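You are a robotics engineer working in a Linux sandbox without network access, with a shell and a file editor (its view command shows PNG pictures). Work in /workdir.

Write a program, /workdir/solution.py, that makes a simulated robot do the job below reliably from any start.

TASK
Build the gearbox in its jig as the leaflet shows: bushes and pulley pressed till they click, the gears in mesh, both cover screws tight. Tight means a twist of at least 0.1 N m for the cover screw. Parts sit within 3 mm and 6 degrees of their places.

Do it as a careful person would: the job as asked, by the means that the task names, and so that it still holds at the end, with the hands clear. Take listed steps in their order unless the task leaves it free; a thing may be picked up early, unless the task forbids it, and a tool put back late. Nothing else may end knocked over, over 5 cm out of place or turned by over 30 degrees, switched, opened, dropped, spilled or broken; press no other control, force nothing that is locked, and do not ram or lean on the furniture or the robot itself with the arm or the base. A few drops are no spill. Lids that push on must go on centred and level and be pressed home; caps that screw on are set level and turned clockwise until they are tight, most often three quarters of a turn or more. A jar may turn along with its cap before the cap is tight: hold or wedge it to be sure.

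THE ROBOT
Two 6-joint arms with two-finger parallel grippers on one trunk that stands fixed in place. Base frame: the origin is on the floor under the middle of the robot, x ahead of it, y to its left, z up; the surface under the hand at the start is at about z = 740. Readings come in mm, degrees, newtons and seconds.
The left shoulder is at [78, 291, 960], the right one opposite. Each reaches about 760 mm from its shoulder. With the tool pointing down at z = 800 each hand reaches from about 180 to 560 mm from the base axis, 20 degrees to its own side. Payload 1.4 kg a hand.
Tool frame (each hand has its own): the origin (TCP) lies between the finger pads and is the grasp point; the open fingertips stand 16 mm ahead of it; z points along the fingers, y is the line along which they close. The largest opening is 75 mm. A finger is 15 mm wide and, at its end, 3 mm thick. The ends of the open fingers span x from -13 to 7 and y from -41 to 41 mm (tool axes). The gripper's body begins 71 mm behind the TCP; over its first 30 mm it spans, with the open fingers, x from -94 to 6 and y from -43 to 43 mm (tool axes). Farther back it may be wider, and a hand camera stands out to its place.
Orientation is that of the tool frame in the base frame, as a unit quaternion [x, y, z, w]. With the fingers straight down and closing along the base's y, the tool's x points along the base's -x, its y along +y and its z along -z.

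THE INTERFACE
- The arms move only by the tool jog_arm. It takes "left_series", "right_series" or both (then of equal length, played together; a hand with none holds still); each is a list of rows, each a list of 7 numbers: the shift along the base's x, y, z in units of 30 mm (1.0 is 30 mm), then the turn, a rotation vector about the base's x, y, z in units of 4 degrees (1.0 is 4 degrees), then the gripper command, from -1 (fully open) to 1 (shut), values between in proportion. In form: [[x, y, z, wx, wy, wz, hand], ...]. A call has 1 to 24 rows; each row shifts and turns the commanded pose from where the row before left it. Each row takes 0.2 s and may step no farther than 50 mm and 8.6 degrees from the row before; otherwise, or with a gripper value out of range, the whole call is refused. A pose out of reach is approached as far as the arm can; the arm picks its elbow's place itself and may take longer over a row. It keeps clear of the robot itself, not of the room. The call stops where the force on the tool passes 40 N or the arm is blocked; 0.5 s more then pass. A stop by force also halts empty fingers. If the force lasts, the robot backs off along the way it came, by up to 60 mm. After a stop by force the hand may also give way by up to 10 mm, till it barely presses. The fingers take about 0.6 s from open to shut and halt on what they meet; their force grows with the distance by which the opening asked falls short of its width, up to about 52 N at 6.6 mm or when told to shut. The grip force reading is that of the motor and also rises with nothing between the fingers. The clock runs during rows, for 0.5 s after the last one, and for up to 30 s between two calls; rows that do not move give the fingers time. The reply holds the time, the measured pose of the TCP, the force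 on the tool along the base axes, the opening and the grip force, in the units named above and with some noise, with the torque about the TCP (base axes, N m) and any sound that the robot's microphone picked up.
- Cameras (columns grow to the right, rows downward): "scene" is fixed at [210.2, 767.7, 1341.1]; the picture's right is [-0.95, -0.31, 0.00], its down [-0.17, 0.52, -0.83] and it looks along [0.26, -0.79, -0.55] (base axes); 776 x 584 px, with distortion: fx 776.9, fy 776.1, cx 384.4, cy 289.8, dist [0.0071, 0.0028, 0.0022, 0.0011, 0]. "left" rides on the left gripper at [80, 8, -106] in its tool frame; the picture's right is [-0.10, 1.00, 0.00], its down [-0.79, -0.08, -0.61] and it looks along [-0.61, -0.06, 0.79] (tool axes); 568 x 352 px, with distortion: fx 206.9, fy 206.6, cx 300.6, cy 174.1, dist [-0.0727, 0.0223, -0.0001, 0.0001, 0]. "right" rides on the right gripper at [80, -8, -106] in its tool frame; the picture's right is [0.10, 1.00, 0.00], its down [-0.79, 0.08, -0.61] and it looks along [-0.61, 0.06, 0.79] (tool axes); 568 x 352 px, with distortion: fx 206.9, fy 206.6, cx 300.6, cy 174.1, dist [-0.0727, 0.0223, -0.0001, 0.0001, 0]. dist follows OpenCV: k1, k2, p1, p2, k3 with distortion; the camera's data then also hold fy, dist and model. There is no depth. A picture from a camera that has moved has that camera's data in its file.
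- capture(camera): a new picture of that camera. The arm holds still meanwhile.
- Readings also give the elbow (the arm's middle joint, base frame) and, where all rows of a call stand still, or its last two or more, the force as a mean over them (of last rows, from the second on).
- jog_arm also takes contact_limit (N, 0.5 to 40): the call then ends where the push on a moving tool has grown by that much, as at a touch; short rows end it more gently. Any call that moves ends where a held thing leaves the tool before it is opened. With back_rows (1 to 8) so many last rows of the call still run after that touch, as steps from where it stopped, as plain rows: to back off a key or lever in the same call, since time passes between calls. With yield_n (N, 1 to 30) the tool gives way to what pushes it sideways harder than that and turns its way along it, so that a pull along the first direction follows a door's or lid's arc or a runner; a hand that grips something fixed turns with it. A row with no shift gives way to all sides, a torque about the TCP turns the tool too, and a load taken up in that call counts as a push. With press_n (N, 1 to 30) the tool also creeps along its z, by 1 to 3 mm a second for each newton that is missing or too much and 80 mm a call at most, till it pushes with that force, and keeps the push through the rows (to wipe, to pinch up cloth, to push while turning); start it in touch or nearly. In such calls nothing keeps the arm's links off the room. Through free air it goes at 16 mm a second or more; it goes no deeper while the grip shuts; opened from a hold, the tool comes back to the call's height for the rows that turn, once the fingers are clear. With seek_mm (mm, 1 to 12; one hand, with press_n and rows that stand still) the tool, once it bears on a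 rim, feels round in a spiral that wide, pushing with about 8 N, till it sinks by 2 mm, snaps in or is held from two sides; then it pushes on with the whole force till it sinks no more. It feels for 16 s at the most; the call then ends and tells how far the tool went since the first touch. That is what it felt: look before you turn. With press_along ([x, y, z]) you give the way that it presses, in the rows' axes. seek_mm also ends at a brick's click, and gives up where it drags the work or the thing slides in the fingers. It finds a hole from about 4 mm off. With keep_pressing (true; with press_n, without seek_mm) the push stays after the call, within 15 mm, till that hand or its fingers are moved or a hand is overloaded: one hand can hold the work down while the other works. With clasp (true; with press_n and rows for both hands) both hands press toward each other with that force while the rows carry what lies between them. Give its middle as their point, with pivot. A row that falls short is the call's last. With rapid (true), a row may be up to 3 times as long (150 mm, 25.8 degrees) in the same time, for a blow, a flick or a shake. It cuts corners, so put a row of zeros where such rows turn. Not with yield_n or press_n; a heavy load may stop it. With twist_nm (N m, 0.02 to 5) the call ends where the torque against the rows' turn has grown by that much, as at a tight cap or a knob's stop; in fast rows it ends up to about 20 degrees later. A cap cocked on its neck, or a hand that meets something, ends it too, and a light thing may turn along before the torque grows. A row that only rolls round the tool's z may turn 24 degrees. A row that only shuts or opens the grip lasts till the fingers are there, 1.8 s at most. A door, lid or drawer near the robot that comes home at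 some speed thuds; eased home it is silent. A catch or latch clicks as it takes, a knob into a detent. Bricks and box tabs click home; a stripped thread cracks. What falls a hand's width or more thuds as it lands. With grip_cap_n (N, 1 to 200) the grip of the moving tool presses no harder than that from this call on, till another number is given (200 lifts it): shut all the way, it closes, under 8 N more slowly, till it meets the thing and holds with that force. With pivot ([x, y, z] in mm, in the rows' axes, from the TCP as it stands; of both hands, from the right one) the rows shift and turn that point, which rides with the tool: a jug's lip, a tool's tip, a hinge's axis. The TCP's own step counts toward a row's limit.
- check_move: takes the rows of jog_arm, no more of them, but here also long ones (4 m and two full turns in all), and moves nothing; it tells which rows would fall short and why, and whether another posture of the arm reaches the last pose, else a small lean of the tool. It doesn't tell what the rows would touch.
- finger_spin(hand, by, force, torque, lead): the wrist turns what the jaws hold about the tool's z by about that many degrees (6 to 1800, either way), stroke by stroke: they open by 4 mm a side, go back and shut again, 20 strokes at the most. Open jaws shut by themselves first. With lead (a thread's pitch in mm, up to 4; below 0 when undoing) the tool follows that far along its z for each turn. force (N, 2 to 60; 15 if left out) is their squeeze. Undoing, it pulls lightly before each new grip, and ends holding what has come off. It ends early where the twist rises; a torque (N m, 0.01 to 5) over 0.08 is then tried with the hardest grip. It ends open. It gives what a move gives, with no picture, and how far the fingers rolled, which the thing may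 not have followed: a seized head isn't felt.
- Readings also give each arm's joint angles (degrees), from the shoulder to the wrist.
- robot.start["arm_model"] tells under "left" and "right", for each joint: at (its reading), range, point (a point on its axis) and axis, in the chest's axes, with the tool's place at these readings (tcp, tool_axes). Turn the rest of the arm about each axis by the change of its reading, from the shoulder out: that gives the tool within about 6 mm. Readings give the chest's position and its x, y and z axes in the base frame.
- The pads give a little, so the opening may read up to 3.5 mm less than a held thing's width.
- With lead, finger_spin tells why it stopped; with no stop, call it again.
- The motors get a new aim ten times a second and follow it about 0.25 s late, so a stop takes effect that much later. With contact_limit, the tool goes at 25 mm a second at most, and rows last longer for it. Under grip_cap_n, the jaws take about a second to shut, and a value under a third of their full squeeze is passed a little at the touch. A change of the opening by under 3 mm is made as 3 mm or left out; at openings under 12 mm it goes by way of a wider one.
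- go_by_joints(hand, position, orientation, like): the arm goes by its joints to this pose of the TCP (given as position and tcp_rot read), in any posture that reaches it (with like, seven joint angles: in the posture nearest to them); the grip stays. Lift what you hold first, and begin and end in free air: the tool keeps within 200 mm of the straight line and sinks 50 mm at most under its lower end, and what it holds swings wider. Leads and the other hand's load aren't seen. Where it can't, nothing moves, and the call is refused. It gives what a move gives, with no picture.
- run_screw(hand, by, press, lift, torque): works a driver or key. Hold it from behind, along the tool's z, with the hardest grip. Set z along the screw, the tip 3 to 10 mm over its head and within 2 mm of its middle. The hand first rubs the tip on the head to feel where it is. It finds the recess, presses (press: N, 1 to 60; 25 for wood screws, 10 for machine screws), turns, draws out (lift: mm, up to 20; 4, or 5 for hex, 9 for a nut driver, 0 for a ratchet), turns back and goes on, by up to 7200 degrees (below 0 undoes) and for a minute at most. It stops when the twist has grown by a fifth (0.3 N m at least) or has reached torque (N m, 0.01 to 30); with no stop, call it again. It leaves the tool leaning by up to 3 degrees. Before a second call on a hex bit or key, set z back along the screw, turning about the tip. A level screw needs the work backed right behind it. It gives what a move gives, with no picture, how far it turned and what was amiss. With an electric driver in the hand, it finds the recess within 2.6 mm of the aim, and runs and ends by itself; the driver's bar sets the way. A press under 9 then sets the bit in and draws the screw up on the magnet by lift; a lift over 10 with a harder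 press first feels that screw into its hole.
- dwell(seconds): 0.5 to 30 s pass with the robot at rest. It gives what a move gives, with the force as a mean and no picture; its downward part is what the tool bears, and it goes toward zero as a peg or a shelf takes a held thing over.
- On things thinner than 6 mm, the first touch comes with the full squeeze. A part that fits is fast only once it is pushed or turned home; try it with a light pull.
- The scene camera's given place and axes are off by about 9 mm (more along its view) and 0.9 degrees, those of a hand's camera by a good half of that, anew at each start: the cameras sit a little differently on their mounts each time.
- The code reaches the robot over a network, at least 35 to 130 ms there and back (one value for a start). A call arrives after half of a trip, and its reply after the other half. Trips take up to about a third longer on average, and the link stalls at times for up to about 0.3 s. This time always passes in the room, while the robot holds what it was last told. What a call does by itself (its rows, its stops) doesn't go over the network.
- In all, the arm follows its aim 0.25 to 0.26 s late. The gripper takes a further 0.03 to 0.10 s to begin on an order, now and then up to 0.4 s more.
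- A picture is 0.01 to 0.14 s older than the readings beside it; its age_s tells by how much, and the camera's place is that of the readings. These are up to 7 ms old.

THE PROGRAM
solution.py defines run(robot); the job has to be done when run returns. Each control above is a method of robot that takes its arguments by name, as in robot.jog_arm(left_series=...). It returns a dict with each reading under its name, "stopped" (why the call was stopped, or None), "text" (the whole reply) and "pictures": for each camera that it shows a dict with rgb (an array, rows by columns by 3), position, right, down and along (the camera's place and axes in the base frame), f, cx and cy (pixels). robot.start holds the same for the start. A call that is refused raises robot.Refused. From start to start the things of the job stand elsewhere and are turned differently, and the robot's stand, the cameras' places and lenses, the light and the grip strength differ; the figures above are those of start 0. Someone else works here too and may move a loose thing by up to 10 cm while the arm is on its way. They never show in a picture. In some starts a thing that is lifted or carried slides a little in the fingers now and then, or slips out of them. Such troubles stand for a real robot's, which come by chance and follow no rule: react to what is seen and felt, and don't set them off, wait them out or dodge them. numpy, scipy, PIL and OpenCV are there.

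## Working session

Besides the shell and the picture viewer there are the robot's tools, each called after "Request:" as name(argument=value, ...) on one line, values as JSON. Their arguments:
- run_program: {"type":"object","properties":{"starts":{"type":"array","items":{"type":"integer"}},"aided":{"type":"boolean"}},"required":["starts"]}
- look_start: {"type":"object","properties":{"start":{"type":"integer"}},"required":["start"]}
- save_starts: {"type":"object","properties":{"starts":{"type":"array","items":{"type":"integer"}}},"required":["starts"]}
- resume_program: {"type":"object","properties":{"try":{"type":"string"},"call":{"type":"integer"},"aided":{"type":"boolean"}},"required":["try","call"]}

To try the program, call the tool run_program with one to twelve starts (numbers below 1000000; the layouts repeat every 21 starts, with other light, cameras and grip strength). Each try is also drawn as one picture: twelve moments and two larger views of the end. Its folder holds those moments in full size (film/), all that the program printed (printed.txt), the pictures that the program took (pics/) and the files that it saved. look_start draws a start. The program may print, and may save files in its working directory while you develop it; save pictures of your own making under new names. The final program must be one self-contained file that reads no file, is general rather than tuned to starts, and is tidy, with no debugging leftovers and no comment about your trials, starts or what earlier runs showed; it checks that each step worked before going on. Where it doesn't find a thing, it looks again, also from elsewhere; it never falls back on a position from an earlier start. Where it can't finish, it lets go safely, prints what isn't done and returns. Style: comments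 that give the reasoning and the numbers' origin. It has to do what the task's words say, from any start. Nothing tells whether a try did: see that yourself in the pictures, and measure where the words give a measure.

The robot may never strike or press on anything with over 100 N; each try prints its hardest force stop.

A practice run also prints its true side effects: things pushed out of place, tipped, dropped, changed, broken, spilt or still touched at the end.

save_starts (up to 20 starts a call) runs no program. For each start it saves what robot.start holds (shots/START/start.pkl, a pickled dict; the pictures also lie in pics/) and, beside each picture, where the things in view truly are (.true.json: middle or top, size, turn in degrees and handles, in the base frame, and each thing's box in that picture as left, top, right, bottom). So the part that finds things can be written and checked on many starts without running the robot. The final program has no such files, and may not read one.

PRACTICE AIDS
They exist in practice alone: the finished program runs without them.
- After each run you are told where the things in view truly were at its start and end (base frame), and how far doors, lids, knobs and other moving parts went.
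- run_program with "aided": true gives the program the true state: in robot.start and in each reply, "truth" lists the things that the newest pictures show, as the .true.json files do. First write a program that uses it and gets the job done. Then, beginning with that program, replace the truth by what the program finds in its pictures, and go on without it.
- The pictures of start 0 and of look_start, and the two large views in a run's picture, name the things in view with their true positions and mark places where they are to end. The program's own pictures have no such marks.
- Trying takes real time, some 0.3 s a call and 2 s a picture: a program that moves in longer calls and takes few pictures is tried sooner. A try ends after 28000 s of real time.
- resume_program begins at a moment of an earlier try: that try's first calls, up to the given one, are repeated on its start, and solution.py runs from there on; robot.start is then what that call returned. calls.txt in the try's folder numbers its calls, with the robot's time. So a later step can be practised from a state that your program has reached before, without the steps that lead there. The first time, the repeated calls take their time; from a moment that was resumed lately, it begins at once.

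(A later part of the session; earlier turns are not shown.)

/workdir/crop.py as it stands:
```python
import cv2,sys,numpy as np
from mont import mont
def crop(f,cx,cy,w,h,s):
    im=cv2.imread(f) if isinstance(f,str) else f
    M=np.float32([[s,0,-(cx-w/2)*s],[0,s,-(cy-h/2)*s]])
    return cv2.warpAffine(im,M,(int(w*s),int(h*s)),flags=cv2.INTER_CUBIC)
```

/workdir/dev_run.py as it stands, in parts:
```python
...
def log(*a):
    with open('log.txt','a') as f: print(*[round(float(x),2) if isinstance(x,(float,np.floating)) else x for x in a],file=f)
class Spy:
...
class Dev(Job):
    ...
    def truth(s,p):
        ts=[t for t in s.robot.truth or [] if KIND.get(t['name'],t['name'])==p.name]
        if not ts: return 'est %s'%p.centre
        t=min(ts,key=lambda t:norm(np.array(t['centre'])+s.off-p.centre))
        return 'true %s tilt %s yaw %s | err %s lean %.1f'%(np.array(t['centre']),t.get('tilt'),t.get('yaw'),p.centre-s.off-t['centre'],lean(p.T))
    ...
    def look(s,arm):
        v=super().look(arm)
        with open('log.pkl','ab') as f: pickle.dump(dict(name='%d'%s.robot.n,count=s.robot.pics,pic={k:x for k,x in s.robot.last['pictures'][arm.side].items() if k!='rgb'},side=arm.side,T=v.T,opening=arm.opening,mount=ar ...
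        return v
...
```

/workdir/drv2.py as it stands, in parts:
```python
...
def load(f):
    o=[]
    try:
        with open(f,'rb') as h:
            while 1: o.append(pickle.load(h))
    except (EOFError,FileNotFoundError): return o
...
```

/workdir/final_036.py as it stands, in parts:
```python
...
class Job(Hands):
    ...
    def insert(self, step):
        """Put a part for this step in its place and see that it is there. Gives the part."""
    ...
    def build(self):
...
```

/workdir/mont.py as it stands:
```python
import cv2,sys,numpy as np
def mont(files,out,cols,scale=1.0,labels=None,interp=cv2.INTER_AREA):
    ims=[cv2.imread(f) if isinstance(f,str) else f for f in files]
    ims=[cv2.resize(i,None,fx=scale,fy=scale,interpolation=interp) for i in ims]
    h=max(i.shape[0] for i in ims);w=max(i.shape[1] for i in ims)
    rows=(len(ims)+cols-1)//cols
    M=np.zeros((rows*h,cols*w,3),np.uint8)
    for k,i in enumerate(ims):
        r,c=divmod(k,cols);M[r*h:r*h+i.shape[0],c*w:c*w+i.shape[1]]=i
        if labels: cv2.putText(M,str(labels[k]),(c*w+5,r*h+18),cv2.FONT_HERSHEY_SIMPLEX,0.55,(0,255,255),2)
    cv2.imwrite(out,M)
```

```bash
cd /workdir; cat > ex19.py <<'E'
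import sys; sys.path.insert(0,'/workdir')
import dev_run
from dev_run import *
class Done(Exception): pass
class Ex(Dev):
    def do(s,step):
        if step.name not in('case','bush'): raise Done
        return super().do(step)
    def let_go(s,arm,at,rise):
        if arm.held.name=='bush':
            s.look(arm); log('before let go',s.robot.n,s.truth(arm.held),arm.opening)
        p=arm.held
        super().let_go(arm,at,rise)
        if p.name=='bush':
            s.look(arm); log('after let go',s.robot.n,s.truth(p),arm.opening)
def run(robot):
    sp=Spy(robot);sp.cap=800
    j=Ex(sp)
    try: j.build()
    except Done: pass
    except Exception: log(traceback.format_exc());print('EXC')
    log('END calls',j.robot.n,'pics',j.robot.pics,'t',j.robot.t)
E
cat > solution.py <<'E'
import sys; sys.path.insert(0,'/workdir')
from ex19 import run
E
```

```text
(no output)
```

Request:
run_program(starts=[100,101], aided=true)

```text
start 100: the program ran to its end; ended at 555 s after 336 calls; force stops 1, the hardest at 40 N; side effects: none; picture: runs/037_start100/film.png
truly, at the start (base frame, mm): gearbox case middle [429.0, 146.0, 753.0], turned -93.0 degrees; stepped shaft middle [430.0, -260.0, 774.0], turned -90.0 degrees; short shaft middle [465.0, -260.0, 767.0], turned -90.0 degrees; black shaft middle [500.0, -260.0, 777.0], turned -90.0 degrees; brass pinion middle [479.0, -91.0, 753.0], turned 139.0 degrees; cream double gear middle [460.0, 18.0, 753.0], turned 153.0 degrees; gear spacer middle [461.0, -326.0, 744.0], turned -29.0 degrees; blue gear middle [488.0, -178.0, 748.0], turned 45.0 degrees; gearbox cover middle [537.0, 167.0, 751.0], turned -88.0 degrees; flanged bush middle [703.0, -64.0, 747.0], turned -115.0 degrees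; flanged bush middle [544.0, -310.0, 747.0], turned -32.0 degrees; flanged bush middle [424.0, -42.0, 747.0], turned 48.0 degrees; cover screw middle [356.0, -132.0, 742.0], turned 165.0 degrees; cover screw middle [656.0, 19.0, 744.0], turned -39.0 degrees; red pulley middle [689.0, 157.0, 747.0], turned 72.0 degrees; long socket screw middle [434.0, -372.0, 806.0], turned -90.0 degrees
truly, at the end (base frame, mm): gearbox case middle [590.0, -60.0, 763.0], turned -90.0 degrees; stepped shaft middle [430.0, -260.0, 774.0], turned -90.0 degrees; short shaft middle [465.0, -260.0, 767.0], turned -90.0 degrees; black shaft middle [500.0, -260.0, 777.0], turned -90.0 degrees; brass pinion middle [479.0, -91.0, 753.0], turned 139.0 degrees; cream double gear middle [460.0, 18.0, 753.0], turned 153.0 degrees; gear spacer middle [461.0, -326.0, 744.0], turned -29.0 degrees; blue gear middle [488.0, -178.0, 748.0], turned 45.0 degrees; gearbox cover middle [537.0, 167.0, 751.0], turned -88.0 degrees; flanged bush middle [590.0, -60.0, 759.0], turned 139.0 degrees; flanged bush middle [590.0, -92.0, 759.0], turned 65.0 degrees; flanged bush middle [590.0, -28.0, 759.0], turned 40.0 degrees; cover screw middle [356.0, -132.0, 742.0], turned 165.0 degrees; cover screw middle [388.0, 18.0, 744.0], turned -9.0 degrees; red pulley middle [689.0, 157.0, 747.0], turned 72.0 degrees; red cross screwdriver middle [649.0, -210.0, 797.0], turned -90.0 degrees

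start 101: the program ran to its end; ended at 301 s after 189 calls; force stops 0; side effects: none; picture: runs/037_start101/film.png
truly, at the start (base frame, mm): gearbox case middle [314.0, 151.0, 753.0], turned -90.0 degrees; stepped shaft middle [330.0, -260.0, 774.0], turned -90.0 degrees; short shaft middle [365.0, -260.0, 767.0], turned -90.0 degrees; black shaft middle [400.0, -260.0, 777.0], turned -90.0 degrees; brass pinion middle [342.0, -75.0, 753.0], turned 143.0 degrees; cream double gear middle [333.0, -164.0, 753.0], turned -133.0 degrees; gear spacer middle [408.0, -171.0, 744.0], turned 63.0 degrees; blue gear middle [577.0, -47.0, 748.0], turned -101.0 degrees; gearbox cover middle [408.0, 142.0, 751.0], turned -86.0 degrees; flanged bush middle [494.0, 123.0, 747.0], turned -28.0 degrees; flanged bush middle [400.0, -299.0, 747.0], turned -127.0 degrees; flanged bush middle [371.0, -337.0, 747.0], turned -92.0 degrees; cover screw middle [470.0, -223.0, 744.0], turned 165.0 degrees; cover screw middle [547.0, -308.0, 744.0], turned 38.0 degrees; red pulley middle [617.0, 157.0, 747.0], turned 8.0 degrees; long socket screw middle [334.0, -372.0, 806.0], turned -90.0 degrees
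truly, at the end (base frame, mm): gearbox case middle [490.0, -60.0, 763.0], turned -90.0 degrees; short shaft middle [365.0, -260.0, 767.0], turned -90.0 degrees; black shaft middle [400.0, -260.0, 777.0], turned -90.0 degrees; brass pinion middle [342.0, -75.0, 753.0], turned 143.0 degrees; cream double gear middle [333.0, -164.0, 753.0], turned -133.0 degrees; gear spacer middle [408.0, -171.0, 744.0], turned 63.0 degrees; blue gear middle [577.0, -47.0, 748.0], turned -101.0 degrees; gearbox cover middle [408.0, 142.0, 751.0], turned -86.0 degrees; flanged bush middle [490.0, -28.0, 759.0], turned -45.0 degrees; flanged bush middle [490.0, -60.0, 759.0], turned -94.0 degrees; flanged bush middle [490.0, -92.0, 759.0], turned -16.0 degrees; cover screw middle [470.0, -223.0, 744.0], turned 165.0 degrees; cover screw middle [547.0, -308.0, 744.0], turned 38.0 degrees; red pulley middle [617.0, 157.0, 747.0], turned 8.0 degrees; red cross screwdriver middle [549.0, -210.0, 797.0], turned -90.0 degrees; leaflet middle [746.0, -119.0, 873.0], turned -97.0 degrees
```

```bash
cd /workdir; awk '/===== bush/{p=1} p' runs/037_start100/log.txt | cut -c1-210 | grep -v '^look' | head -120
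```

```text
===== bush r y48 p50 at[708. -70. 762.] room4.2 least1.9 -> r y0 p50 at[592. -29. 774.] room4.8 least0.3 #138 t272 cpu58
back out [-4.9  2.8  5.7  0.   0.   0. ]
locate bush 0.6 [ 0.  -0.1 -0.   0.  -0.  -0. ] 436
entry [-15.7   0.    3.1   0.    0.    0. ]
locate bush 0.87 [ 0.6  0.9  0.5  0.  -0.   0. ] 340
locate bush 0.81 [-0.3 -0.2 -0.4 -0.  -0.  -0. ] 261
at grasp [-0.8 -0.2 -1.6 -0.1  0.3  0.1]
opening 1.6 14.1
LOST the bush is not between the fingers #157 t305 cpu60
back out [-17.   0.  17.   0.   0.   0.]
back out [ 0.  0. 16.  0.  0.  0.]
back out [0. 0. 8. 0. 0. 0.]
found again bush [712.9 -64.  740. ] true [675. -62. 747.] tilt 90 yaw -144.0 | err [-1.2 -0.3 -0. ] lean 0.0
===== bush r y53 p50 at[679. -69. 762.] room8.0 least0.8 -> r y0 p50 at[592. -29. 774.] room4.8 least0.3 #165 t319 cpu61
locate bush 0.67 [ 0.2 -0.2 -0.   0.  -0.  -0. ] 605
locate bush 0.4 [-0.3  0.6  0.1  0.   0.   0. ] 364
LOST the bush is no longer where it was #170 t329 cpu62
back out [0. 0. 8. 0. 0. 0.]
found again bush [683.9 -63.6 740. ] true [675. -62. 747.] tilt 90 yaw -144.0 | err [-0.4 -0.1 -0. ] lean 0.0
===== bush r y28 p35 at[429. -45. 763.] room12.6 least0.2 -> r y20 p35 at[595. -31. 775.] room6.3 least0.3 #176 t342 cpu64
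locate bush 0.88 [ 0.7  0.6  0.   0.   0.  -0. ] 339
locate bush 0.92 [-0.2  0.  -0.1 -0.  -0.   0. ] 331
at grasp [ 0.9  0.8  0.6  0.2 -0.3 -0.1]
opening 13.8 14.1
in hand bush 0.77 [-0.1  0.2 -0.  -0.   0.1  0. ] 13.8 true [424. -42. 766.] tilt 0 yaw 48.0 | err [0.2 0.8 0.1] lean 0.3
in hand bush 0.75 [-0.2  0.2 -0.1 -0.  -0.   0. ] 13.8 true [591. -25. 781.] tilt 0 yaw 40.0 | err [ 0.5 -0.3  0.3] lean 0.3
in hand bush 0.73 [-0.1  0.3 -0.2 -0.  -0.   0. ] 13.8 true [590. -26. 771.] tilt 0 yaw 40.0 | err [ 0.3 -0.4 -0. ] lean 0.3
hover [-0.4 -0.7  0.2 -0.1  0.1 -0.1]
try 0 [-0.4 -0.1] [-0.4  0.2  3.4]
  pushed [-1.2 -0.5  1.2] [3.8 1.9 2.3]
down 1.8 [-0.2 -1.1  0.3]
before let go 201 true [590. -28. 761.] tilt 0 yaw 40.0 | err [-0.  -0.1 -0.6] lean 0.1 13.8
after let go 204 true [590. -28. 760.] tilt 0 yaw 40.0 | err [ 0.  -0.5 -1. ] lean 0.0 21.8
on top [-0.9 -0.6 -3.5 -0.1 -0.2  0.3] [-4.5 -2.   1.5]
  !! 210 heard: snap 
press 24 [-1.4 -0.3 -3.9 -0.3 -0.4  0.1] [3.4 2.  0.8] ['snap']
===== bush r y7 p45 at[678. -64. 762.] room10.3 least0.6 -> r y9 p45 at[593. -62. 774.] room5.6 least0.2 #212 t387 cpu66
back out [0. 0. 8. 0. 0. 0.]
locate bush 0.5 [-1.2 -1.  -0.3  0.   0.   0. ] 158
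hidden bush
hidden bush
at grasp [-1.1  0.4 -0.6 -0.1  0.3  0.1]
opening 12.8 14.1
in hand bush 0.53 [ 0.   0.2 -0.  -0.   0.   0. ] 12.8 true [675. -64. 765.] tilt 87 yaw -172.0 | err [-1.7 -0.7 -1.8] lean 0.4
in hand bush 0.37 [-0.   0.2 -0.1 -0.  -0.   0. ] 12.8 true [593. -60. 780.] tilt 87 yaw -169.0 | err [-3.3 -0.3 -0.9] lean 0.2
slid? 0.49 [ -0.9   0.5   1.5  -0.  -15.9   0.1]
in hand bush 0.42 [ 0.1  0.1  0.  -0.   0.   0. ] 12.8 true [592. -59. 772.] tilt 87 yaw -169.0 | err [-2.6 -0.9 -1.7] lean 0.3
slid? 0.41 [ -1.5   0.1   1.2  -0.  -16.    0. ]
hover [ 0.1 -0.1 -0.3 -0.   0.1 -0.1]
try 0 [-0.4 -0.1] [0.1 0.1 3.9]
  pushed [-0.   0.1  3.4] [-0.4 -0.8  3.4]
  pushed [-0.3  0.   2.5] [ 0.6 -0.3  5.4]
down 3.9 [-0.7  0.3  1.7]
in hand bush 0.62 [ 0.1  0.1  0.  -0.   0.   0. ] 12.8 true [590. -59. 767.] tilt 87 yaw -169.0 | err [-2.6 -1.1 -1.4] lean 0.6
hover [-0.3 -0.1  0.2  0.2  0.1 -0.1]
try 0 [-0.4 -0.1] [0.6 0.7 4. ]
  pushed [0.1 1.2 3.2] [-2.2 -1.1  4. ]
  pushed [-0.3  1.4  2.4] [-0.9 -0.1  6.3]
before let go 247 true [593. -57. 765.] tilt 86 yaw -169.0 | err [-2.7 -0.9 -1.5] lean 0.3 12.8
after let go 250 true [590. -60. 763.] tilt 62 yaw 179.0 | err [ 0.  0. -4.] lean 0.0 20.8
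on top [ 3.2  1.6  3.6  0.8 -1.5 -0.2] [0.3 0.9 0.9]
  !! 259 stopped in row 5 (right hand): the force on the tool passed its limit at 40 N (the readings are from after the
press 24 [  0.1 -10.6  -6.8  -1.4  -0.5  -1.5] [ 0.   0.3 -0.5] []
on top [ 1.5  3.8  0.9  0.7 -0.7  0.3] [0.9 0.7 0.2]
  !! 268 heard: snap 
press 30 [ 2.3 -0.8 -0.5  0.4 -0.5  0.2] [-1.2 -0.3  0.5] ['snap']
===== bush r y-95 p45 at[ 555. -305.  762.] room2.7 least2.6 -> r y0 p45 at[593. -92. 774.] room5.9 least0.2 #270 t461 cpu70
back out [0. 0. 8. 0. 0. 0.]
locate bush 0.75 [ 0.   0.3 -0.   0.  -0.   0. ] 457
entry [ 9.8  5.7 11.3  0.   0.   0. ]
locate bush 0.74 [ 0.2  0.9 -0.3  0.   0.   0. ] 285
locate bush 0.61 [-0.2  0.1 -0.1  0.  -0.  -0. ] 282
at grasp [-0.3 -1.  -0.7  0.4  0.  -0.2]
opening 13.4 14.1
in hand bush 0.61 [ 0.2  0.   0.   0.  -0.1 -0. ] 13.4 true [ 542. -311.  763.] tilt 4 yaw -31.0 | err [ 0.3  1.7 -0.3] lean 0.3
back out [11.3  0.  11.3  0.   0.   0. ]
in hand bush 0.41 [-0.1 -0.1  0.   0.   0.  -0. ] 13.4 true [599. -94. 779.] tilt 3 yaw 65.0 | err [-1.9  0.3  0.2] lean 0.9
slid? 0.38 [-0.5 -0.1  0.9  0.  -7.9 -0. ]
in hand bush 0.76 [-0.3 -0.1 -0.2  0.  -0.1 -0. ] 13.4 true [597. -93. 768.] tilt 3 yaw 65.0 | err [-2.  -0.7  0. ] lean 1.0
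hover [-0.8  0.9 -0.3 -0.1  0.1  0.1]
try 0 [-0.4 -0. ] [2.4 0.4 6. ]
  pushed [1.5 0.5 5.2] [ 0.2 -0.9  3.3]
  pushed [1.3 0.5 4.4] [1.  1.  3.5]
try 1 [-1.6 -0. ] [1.  0.8 5.2]
  pushed [0.6 0.9 4.7] [-1.3 -0.3  2.4]
  pushed [0.3 1.  3.9] [-1.7 -0.5  5.1]
try 2 [0.8 0. ] [-0.   0.6  4.8]
  pushed [-0.4  0.5  4.2] [-2.5 -0.1  7.5]
  pushed [-0.6  0.6  3. ] [-2.4  0.   7.7]
try 3 [-2.8 -0. ] [-1.8 -0.6  4.2]
  pushed [-1.9 -0.7  3.2] [-0.1  0.3  2.4]
  pushed [-3.3 -1.   0.2] [ 1.3 -0.2  3.2]
down 1.5 [-1.3 -0.8  1.1]
before let go 321 true [590. -92. 761.] tilt 3 yaw 67.0 | err [-2.4  0.1 -0.3] lean 0.2 13.4
after let go 324 true [590. -92. 760.] tilt 0 yaw 67.0 | err [ 0.   0.5 -1. ] lean 0.0 21.4
on top [ 0.5  0.5 -2.4  0.  -0.2  0.2] [ 1.8 -0.3  0.3]
press 24 [ 0.7  0.7 -3.6  0.2 -0.3  0.1] [-1.4 -0.6  4.2] []
  !! 334 heard: snap 
press 32 [-0.2  0.5 -3.   0.1 -0.2  0.4] [0.5 0.5 0.8] ['snap']
END calls 336 pics 98 t 555.1
```

```bash
cd /workdir; awk '/===== bush/{p=1} p' runs/037_start101/log.txt | cut -c1-210 | head -70
```

```text
===== bush l y-23 p25 at[499. 110. 764.] room12.4 least0.2 -> l y-40 p25 at[495. -41. 776.] room6.4 least0.3 #76 t146 cpu71
locate bush 0.73 [ 0.1 -0.2  0.   0.  -0.  -0. ] 386
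locate bush 0.86 [ 0.1  0.1  0.  -0.   0.  -0. ] 374
at grasp [ 0.3 -0.3  0.4 -0.1  0.1  0.1]
opening 13.4 14.1
in hand bush 0.75 [-0.2 -0.2  0.1  0.  -0.  -0. ] 13.4 true [493. 123. 765.] tilt 0 yaw -28.0 | err [0.4 0.5 0.3] lean 0.3
in hand bush 0.82 [-0.1 -0.1  0.1  0.   0.  -0. ] 13.4 true [491. -28. 781.] tilt 0 yaw -44.0 | err [0.5 0.  0.2] lean 0.4
in hand bush 0.85 [-0.  -0.2  0.1  0.  -0.  -0. ] 13.4 true [490. -26. 768.] tilt 0 yaw -44.0 | err [ 0.  -0.3 -0.4] lean 0.1
hover [ 1.3 -0.8  2.3  0.  -0.1 -0. ]
try 0 [-0.3  0.3] [ 0.3 -0.2  4.5]
  pushed [-0.   0.6  1. ] [ 0.3 -0.8  3.1]
down 1.6 [0.  0.1 0.5]
before let go 99 true [490. -28. 761.] tilt 0 yaw -44.0 | err [ 0.2 -0.5 -0.3] lean 0.3 13.4
after let go 102 true [490. -28. 760.] tilt 0 yaw -44.0 | err [ 0.  -0.5 -1. ] lean 0.0 21.4
on top [ 1.3  0.3 -1.9  0.2 -0.1  0. ] [-2.2  2.2  1.9]
  !! 111 heard: snap 
press 24 [-0.3  1.  -3.7  0.3  0.2 -0.2] [-4.4  4.2  0.3] ['snap']
===== bush r y-24 p40 at[ 403. -312.  763.] room2.6 least0.5 -> r y9 p40 at[492. -76. 775.] room6.5 least0.2 #113 t193 cpu76
locate bush 0.69 [ 0.1  0.9  0.1  0.  -0.   0. ] 363
back out [ 0.  0. 16.  0.  0.  0.]
entry [-9.8 -5.7 11.3  0.   0.   0. ]
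locate bush 0.91 [ 0.1 -0.2 -0.2  0.   0.   0. ] 346
locate bush 0.97 [-0.2  0.   0.1 -0.  -0.  -0. ] 359
at grasp [-0.5 -0.4 -0.7 -0.1 -0.1 -0. ]
opening 13.4 14.1
in hand bush 0.9 [-0.1  0.4 -0.1 -0.   0.2  0. ] 13.4 true [ 403. -298.  768.] tilt 1 yaw -128.0 | err [-0.7 -0.3  0.5] lean 0.4
in hand bush 0.73 [-0.1  0.3 -0.1 -0.   0.2  0. ] 13.4 true [489. -61. 779.] tilt 0 yaw -93.0 | err [-1.1  0.1 -0. ] lean 0.2
in hand bush 0.82 [ 0.   0.2 -0.  -0.   0.   0. ] 13.4 true [492. -59. 770.] tilt 1 yaw -94.0 | err [-0.6 -0.2  0.3] lean 0.5
hover [ 1.7  1.2  2.   0.1 -0.2 -0.1]
try 0 [-0.4 -0.1] [ 0.7 -0.   4.1]
  pushed [ 0.6 -0.5  3.8] [-4.  -1.1  7.4]
  pushed [-1.4 -2.   0.8] [ 0.6 -0.1  2.5]
down 1.3 [1.1 0.9 2.2]
before let go 142 true [490. -60. 760.] tilt 0 yaw -94.0 | err [-0.2 -0.   0.4] lean 0.2 13.4
after let go 145 true [490. -60. 760.] tilt 0 yaw -94.0 | err [ 0.  0. -1.] lean 0.0 21.4
on top [ 0.8 -0.7 -3.7 -0.2  0.3 -0.2] [-1.5 -0.5  1.5]
  !! 152 heard: snap 
press 24 [ 0.2  0.1 -4.4 -0.3  0.1 -0.1] [ 0.1  1.4 -0.8] ['snap']
===== bush r y-66 p50 at[ 375. -345.  762.] room2.0 least1.1 -> r y9 p50 at[ 491. -107.  774.] room3.8 least0.3 #154 t252 cpu82
back out [0. 0. 8. 0. 0. 0.]
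entry [-5.7  9.8 11.3  0.   0.   0. ]
hidden bush
hidden bush
at grasp [-0.1 -0.2 -0.1 -0.1  0.2 -0.1]
opening 13.6 14.1
in hand bush 0.0 [ 0.  0. -0. -0.  0.  0.] 13.6 true [ 370. -337.  767.] tilt 1 yaw -93.0 | err [ 0.4 -0.8  0.1] lean 0.5
slid? 0.0 [ -1.4   0.    1.3  -0.  -16.   -0. ]
back out [-5.7  9.8 11.3  0.   0.   0. ]
in hand bush 0.84 [ 0.4  0.5  0.1 -0.   0.2  0. ] 13.6 true [489. -91. 778.] tilt 0 yaw -16.0 | err [0.8 0.6 0.6] lean 0.3
in hand bush 0.94 [ 0.5 -0.   0.3  0.   0.1 -0. ] 13.6 true [488. -92. 767.] tilt 0 yaw -16.0 | err [0.5 0.  0.2] lean 0.2
hover [-0.3 -0.1 -0.2 -0.1  0.2  0.1]
try 0 [-0.4 -0.1] [1.  1.1 4.7]
  pushed [0.8 0.9 4.5] [-0.6 -0.2  4.5]
  pushed [-0.9 -0.4  0.4] [0.4 0.  3.7]
down 1.2 [1.  0.4 0.9]
before let go 178 true [490. -92. 760.] tilt 1 yaw -16.0 | err [-0.8  0.2  0.3] lean 0.4 13.6
after let go 181 true [490. -92. 760.] tilt 0 yaw -16.0 | err [ 0.   0.5 -1. ] lean 0.0 21.6
on top [ 0.8 -0.1 -2.8 -0.   0.2 -0.1] [-0.2 -0.3 -0.2]
  !! 187 heard: snap 
press 24 [ 0.8 -1.  -4.7  0.   0.2  0. ] [ 1.   1.  -0.2] ['snap']
END calls 189 pics 61 t 300.8
```

```bash
cd /workdir; for i in 217 227 230 232 255 286 307 317 325 334 337; do python3 -c "
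import json;d=json.load(open('runs/036_start100/pics/${i}_right.json'));print($i,d['position'],d['along'],d['right'])"; done; cat sh2.py | head -30; python3 sh2.py 037_start100:146 037_start100:149 037_start100:152 037_start100:158 -w 120 -c 2 2>&1 | tail -3; python3 - <<'E'
import pickle
f=open('runs/037_start100/log.pkl','rb')
L=[]
try:
    while 1: L.append(pickle.load(f))
except EOFError: pass
print([(l['name'],l['count']) for l in L if 135<int(l['name'])<260])
E
ls runs/037_start100/pics | grep png | tr '\n' ' '
```

```text
217 [542.2, -354.1, 907.5] [0.0364, 0.3638, -0.9308] [-0.999, 0.0402, -0.0233]
227 [540.4, -352.4, 904.9] [0.0331, 0.3651, -0.9304] [-0.999, 0.0396, -0.02]
230 [577.6, -27.9, 934.6] [0.1154, -0.2407, -0.9637] [0.9912, 0.091, 0.0959]
232 [581.0, -27.8, 926.3] [0.1176, -0.2337, -0.9651] [0.9913, 0.0859, 0.1]
255 [575.0, -29.4, 926.1] [0.1175, -0.2327, -0.9654] [0.9911, 0.0892, 0.0991]
286 [576.4, -28.5, 924.3] [0.1079, -0.2332, -0.9665] [0.9921, 0.0887, 0.0894]
307 [586.1, -37.6, 926.3] [0.1091, -0.1657, -0.9801] [0.9932, 0.0593, 0.1006]
317 [580.1, -32.9, 911.5] [0.0587, -0.2243, -0.9727] [0.9968, 0.0658, 0.045]
325 [579.2, -29.4, 916.8] [0.0739, -0.2614, -0.9624] [0.9959, 0.07, 0.0575]
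334 [583.5, -31.6, 933.0] [0.1058, -0.2291, -0.9676] [0.9938, 0.0563, 0.0953]
337 [488.1, -129.6, 851.8] [0.7491, 0.5683, -0.3402] [-0.603, 0.7977, 0.0043]
"""sh2.py RUN:call ... [-w W] [-c cols] [-l 0/1]"""
import sys; from sh import *
a=sys.argv[1:];o={'-w':200,'-c':2,'-l':1}
while a[-2:-1] and a[-2] in o: o[a[-2]]=int(a[-1]);a=a[:-2]
ims=[]
for x in a:
    r,n=x.split(':');K=looks(r);k=min(K,key=lambda k:abs(k['n']-int(n)));ims.append(overlay(k,o['-w'],1300/o['-c']/o['-w'],lines=o['-l']))
mont(ims,o['-c'])
[('138', 54), ('141', 55), ('144', 56), ('147', 57), ('149', 58), ('158', 59), ('163', 60), ('165', 61), ('167', 62), ('170', 63), ('171', 64), ('174', 65), ('176', 66), ('178', 67), ('180', 68), ('187', 69), ('189', 70), ('191', 71), ('193', 72), ('201', 73), ('204', 74), ('207', 75), ('215', 76), ('217', 77), ('219', 78), ('225', 79), ('227', 80), ('229', 81), ('231', 82), ('240', 83), ('247', 84), ('250', 85), ('253', 86)]
000_left.png 000_right.png 000_scene.png 004_right.png 006_right.png 009_right.png 011_right.png 014_right.png 016_right.png 018_right.png 022_left.png 025_left.png 027_left.png 030_left.png 032_left.png 035_left.png 037_left.png 040_left.png 042_left.png 045_left.png 047_left.png 051_right.png 054_right.png 056_right.png 059_right.png 063_left.png 066_left.png 068_left.png 071_left.png 075_right.png 077_right.png 079_right.png 082_right.png 087_left.png 090_left.png 092_left.png 094_left.png 099_right.png 101_right.png 104_right.png 107_right.png 110_right.png 112_right.png 114_right.png 120_right.png 122_right.png 125_right.png 128_right.png 138_right.png 140_right.png 143_right.png 146_right.png 149_right.png 151_right.png 154_right.png 157_right.png 166_right.png 170_right.png 173_right.png 176_right.png 178_right.png 188_right.png 194_right.png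 196_right.png 198_right.png 201_right.png 202_right.png 206_right.png 208_right.png 210_right.png 212_right.png 220_right.png 222_right.png 224_right.png 226_right.png 234_right.png 238_right.png 241_right.png 249_right.png 251_right.png 254_right.png 260_right.png 262_right.png 264_right.png 266_right.png 276_right.png 283_right.png 286_right.png 289_right.png 299_right.png 311_right.png 313_right.png 316_right.png 318_right.png 322_right.png 324_right.png 328_right.png 330_right.png 361_right.png 364_right.png 367_right.png 
```

```bash
cd /workdir; python3 - <<'E'
from mont import mont
from crop import crop
import numpy as np,pickle
ids=[173,176,178,188,194,198,201,251,260,262,264,266,276,283,286,289]
ims=[crop(f'runs/037_start100/pics/{i:03d}_right.png',305,155,105,70,4) for i in ids]
ims=[np.clip((i/255.)**0.7*255,0,255).astype('uint8') for i in ims]
mont(ims,'v/a.png',4,1.0,ids)
f=open('runs/037_start100/log.pkl','rb')
L=[]
try:
    while 1: L.append(pickle.load(f))
except EOFError: pass
for l in L:
    if 140<int(l['name'])<166: print(l['name'],l['jig'],[(t['centre'],t['tilt']) for t in l['truth'] if 'bush' in t['name'] and t['centre'][0]>650],[T[:3,3].round(1) for n,T in l['parts'] if n=='bush' and T[0,3]>650], l['T'][:3,3].round(1))
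E
sed -n 149,159p runs/037_start100/calls.txt | tr '\n' '|'
```

```text
141 [600. -61. 740.] [([703.0, -64.0, 747.0], 0)] [array([712.6, -64.6, 740. ])] [ 635.1 -107.6  974. ]
144 [600. -61. 740.] [([703.0, -64.0, 747.0], 0)] [array([712.6, -64.7, 740. ])] [ 612.5 -170.9  795.2]
147 [600. -61. 740.] [([703.0, -64.0, 747.0], 0)] [array([712.6, -64.7, 740. ])] [ 622.8 -173.3  793.4]
149 [600. -61. 740.] [([703.0, -64.0, 747.0], 0)] [array([713.2, -63.8, 740.4])] [ 622.1 -173.4  780.7]
158 [600. -61. 740.] [([705.0, -66.0, 747.0], 6)] [array([712.9, -64. , 740.1])] [ 624.2 -175.6  773.5]
163 [600. -61. 740.] [([675.0, -62.0, 747.0], 90)] [] [ 633.5 -110.7  956.6]
165 [600. -61. 740.] [([675.0, -62.0, 747.0], 90)] [] [589.3 -75.8 953.9]
149 294.3 s capture|150 296.4 s jog_arm|151 297.7 s jog_arm|152 298.8 s jog_arm|153 299.9 s jog_arm|154 300.9 s jog_arm|155 301.9 s jog_arm|156 303.0 s jog_arm|157 305.2 s jog_arm|158 305.4 s capture|159 307.9 s jog_arm|
```

View /workdir/v/a.png

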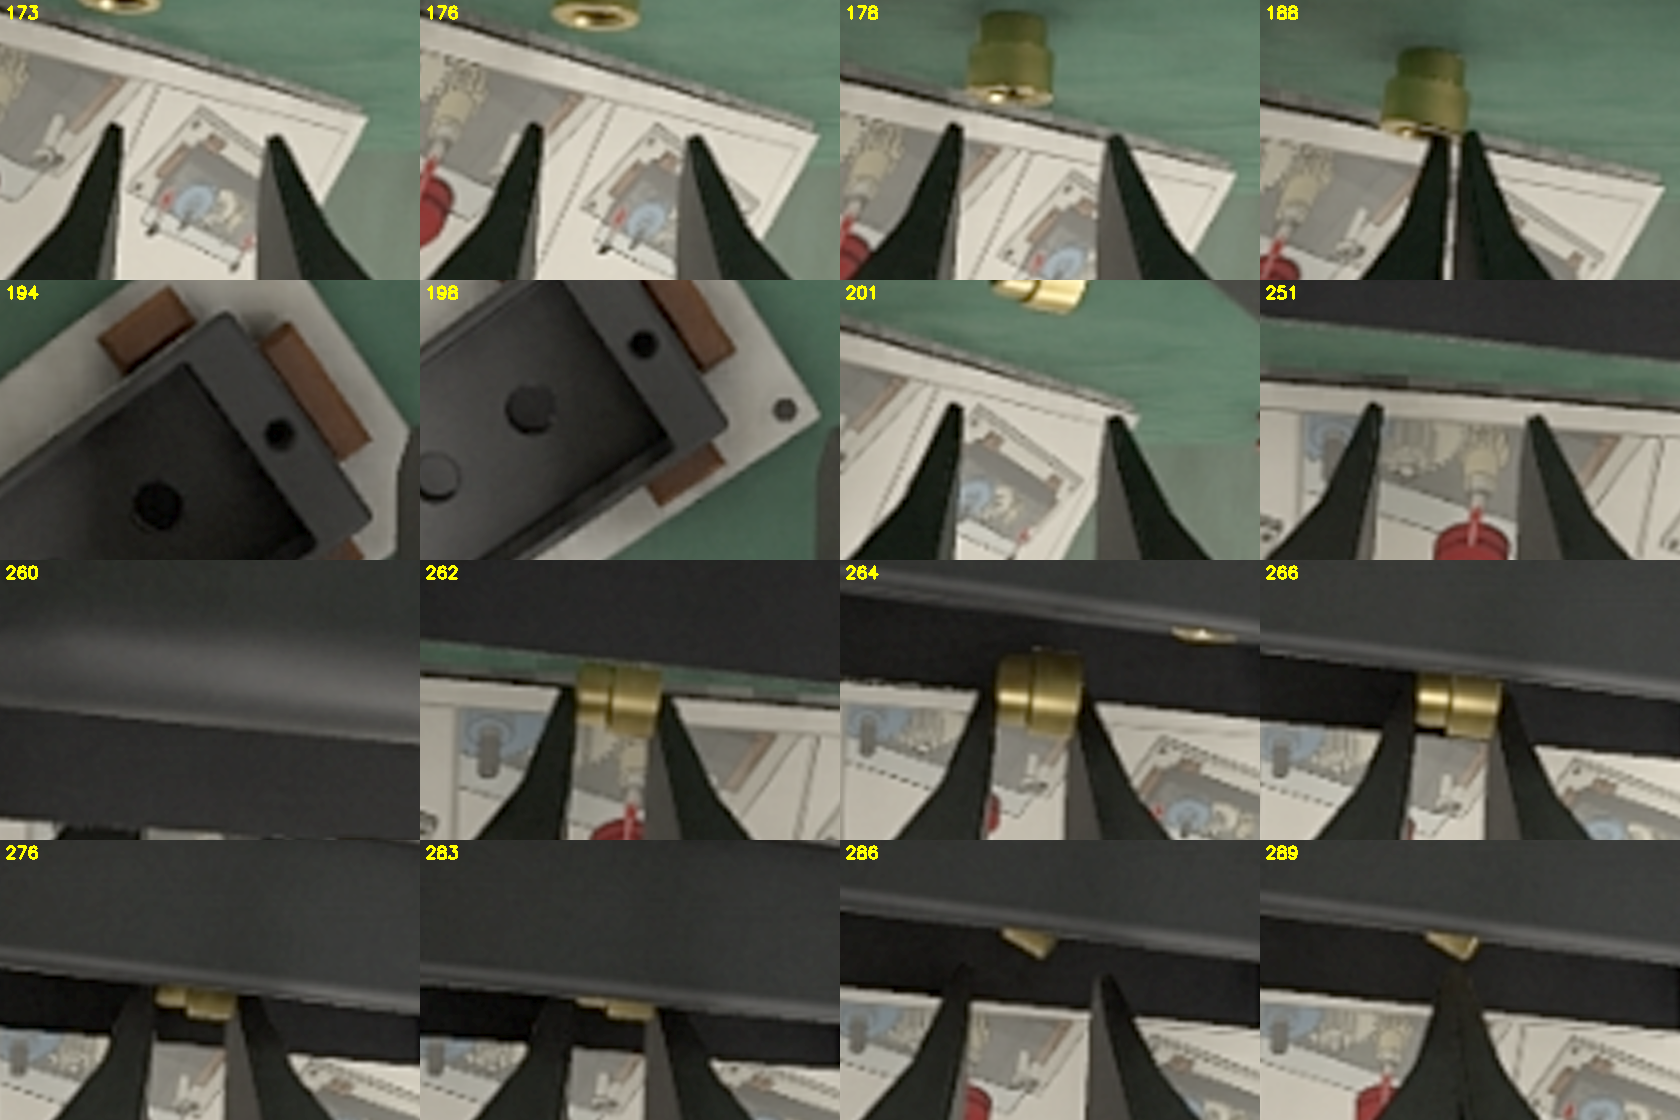

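```bash
cd /workdir; cat sh.py; grep -n "look\b\|^look" runs/037_start100/log.txt | sed -n 1,30p | cut -c1-200; grep -n "def look" -A42 src/h_cell.py; python3 sh2.py 037_start100:147 037_start100:149 037_start100:158 037_start100:187 -w 110 -c 2
```

```text
"""sh.py RUNDIRPREFIX call,call,.. [w] [lines] [cols] : the looks nearest to these calls, with the model's outline -> v/a.png"""
import sys,glob,pickle; sys.path.insert(0,'/workdir/src')
from l_job import *
from PIL import Image
def looks(run):
    d=(glob.glob(f'/workdir/runs/{run}') or glob.glob(f'/workdir/runs/{run}*'))[0] if not run.startswith('/') else run;K=[]
    F=sorted([f for f in glob.glob(d+'/pics/*.png') if '/000_' not in f],key=lambda f:int(f.split('/')[-1].split('_')[0]))+[None]*3
    with open(d+'/log.pkl','rb') as f:
        while 1:
            try: k=pickle.load(f);k['dir']=d;k['n']=int(k['name']);k['file']=F[k.get('count',len(K)+1)-1];K.append(k)
            except EOFError: return K
def mk(k):
    p=dict(k['pic']);p['rgb']=np.array(Image.open(k['file']).convert('RGB'));v=View(p,k['side']);v.T=k['T'].copy()
    v.hands=[Thing('h',hand_solids(k['side'],k['opening'],False),v.T@inverse(k['mount']))];return v
def overlay(k,w=200,s=3.2,centre=None,lines=True,gamma=.65):
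    v=mk(k);parts=[Part(n,T) for n,T in k['parts']];fx=list(fixtures(k['jig'][:2]).values())
    c=v.project(apply(v.hands[0].T,(0,0,14)) if centre is None else centre)[0] if w<560 else np.array([284,176])
    h=w*.7 if w<560 else 352;off=c-[w/2,h/2]
    im=cv2.warpAffine((255*(v.rgb/255.)**gamma).astype(np.uint8),np.array([[s,0,(.5-off[0])*s-.5],[0,s,(.5-off[1])*s-.5]]),(int(w*s),int(h*s)),flags=cv2.INTER_CUBIC)
    if lines:
        e=Edges(v,parts+fx[1:4],parts+fx+v.hands,2.5)
        for p in (e.pixels-off+.5)*s-.5: cv2.circle(im,tuple(np.rint(p*16).astype(int)),14,(0,255,255),-1,16,4)
    cv2.putText(im,k['name'],(5,18),0,.6,(255,255,255),2)
    return im
def mont(ims,cols,f='/workdir/v/a.png'):
    ims=ims+[ims[0]*0]*(-len(ims)%cols);Image.fromarray(np.vstack([np.hstack(ims[i:i+cols]) for i in range(0,len(ims),cols)])).save(f)
if __name__=='__main__':
    K=looks(sys.argv[1]);w=float(sys.argv[3]) if len(sys.argv)>3 else 200;cols=int(sys.argv[5]) if len(sys.argv)>5 else 2
    mont([overlay(min(K,key=lambda k:abs(k['n']-n)),w,1300/cols/w,lines=len(sys.argv)<5 or sys.argv[4]=='1') for n in eval('['+sys.argv[2]+']')],cols)
2:look right 401 421 [15.2 -1.2  2.3 -3.   3.2 -1.4] True 401
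3:look right 462 496 [-0.2  1.7  0.   0.   0.   0.2] False 462
4:look right 590 617 [-3.9 -3.  -1.  -0.1 -0.2 -0.1] False 590
5:look right 534 551 [ 1.2  0.7  0.9 -0.  -0.1 -0.1] False 534
6:look left 453 476 [11.  -3.2  1.4  2.2  1.8  1. ] True 453
7:look left 467 529 [ 1.7 -1.5  0.2 -0.2 -0.  -0. ] False 467
8:look right 187 236 [-0.5 -0.3  1.4  0.1 -0.1 -0.1] False 187
10:look left 277 277 [-1.2 -1.3  0.7 -0.1  0.1 -0.2] False 277
32:look right 285 414 [-1.1 -1.3  0.2  0.   0.  -0. ] False 285
36:look right 304 400 [ 1.5 -1.   2.6  0.1 -0.4 -0.2] True 304
52:look right 0 375 [0. 0. 0. 0. 0. 0.] True 226
54:look right 228 363 [-1.2 -1.5 -1.2  0.1  0.1 -0.2] True 228
59:look right 246 268 [-1.8 -0.3 -0.8  0.   0.  -0.1] False 246
65:look right 340 403 [-4.4 -1.8  0.6  0.2 -0.3  0.1] True 340
67:look right 261 337 [-4.9 -1.2  0.8 -0.  -0.2 -0. ] True 261
72:look right 291 386 [-5.2 -2.5  1.1  0.1  0.   0. ] True 291
82:look right 200 209 [-0.1  1.  -1.6 -0.1  0.  -0.2] False 200
133:look right 457 506 [ 0.5  1.7 -0.2 -0.1  0.   0. ] False 457
136:look right 285 306 [ 1.   1.3  0.1 -0.  -0.1 -0.1] False 285
109:    def look(self, arm):
110-        """Take a picture, find the camera's true pose from it and improve the arm's calibration."""
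111-        view = self.picture(arm.side)
112-        prior, spread = arm.calibration.expect(arm.joints, arm.play)
113-        view.joints, view.play, view.matched = arm.joints, arm.play, 0
114-        doubt = np.sqrt(np.diag(spread))
115-        doubt = doubt[3:].max() + doubt[:3].max() / 4                   # degrees, for things 230 mm away
116-        # Where the landmarks are not close to where they should be, they are sought more widely.
117-        for wide in (True,) if doubt > 1.2 else (False, True):
118-            view.T = prior.copy()
119-            if not arm.calibration.sightings:
120-                seen_at = Chart(self.jig[:2] - 220, self.jig[:2] + 220).plate(view)
121-                view.T = shifted(view.T, np.r_[self.jig[:2] - seen_at, 0])
122-            elif wide:
123-                swing_view(view, self.landmarks, self.scene(view), np.clip(2.2 * doubt, 2.8, 9))
124-            stiffness, pull, matched, expected = fit_view(view, self.landmarks, lambda: self.scene(view), prior,
125-                                                          spread + 8 * wide * Calibration.SCATTER, 12 if wide else 4)
126-            if matched >= max(80 if wide else 25, 0.62 * expected):
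127-                view.matched = matched
128-                arm.calibration.saw_bench(arm.joints, arm.play, view.T, stiffness, pull)
129-                break
130-            view.T = prior
131-            if expected < 80:
132-                break
133-        self.tell("look", arm.side, view.matched, expected, step_between(prior, view.T), wide, matched)
134-        arm.place(view.T @ inverse(arm.calibration.mount))
135-        self.scene(view)
136-        return view
137-
138-    def sight_fingers(self, arm, view):
139-        """Find where the camera sits on the hand, from the empty fingers' outline in a view, if that is clear."""
140-        calibration, kept = arm.calibration, view.T
141-        fingers = [Thing("fingers", finger_solids(75 if arm.opening > 73 else arm.opening, BLACK), pose())]
142-        prior, spread = calibration.mount, calibration.covariance[24:, 24:] + calibration.FINGER_SCATTER
143-        view.T = prior.copy()
144-        if not calibration.finger_sightings:
145-            swing_view(view, fingers, fingers, 7)
146-        stiffness, pull, matched, expected = fit_view(view, fingers, lambda: fingers, prior, spread, 7, nearest=-26)
147-        if matched > 0.6 * expected:
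148-            calibration.saw_fingers(view.T, stiffness, pull)
149-        view.T = kept
150-        self.tell("fingers", matched, expected)
151-        return matched > 0.6 * expected
```

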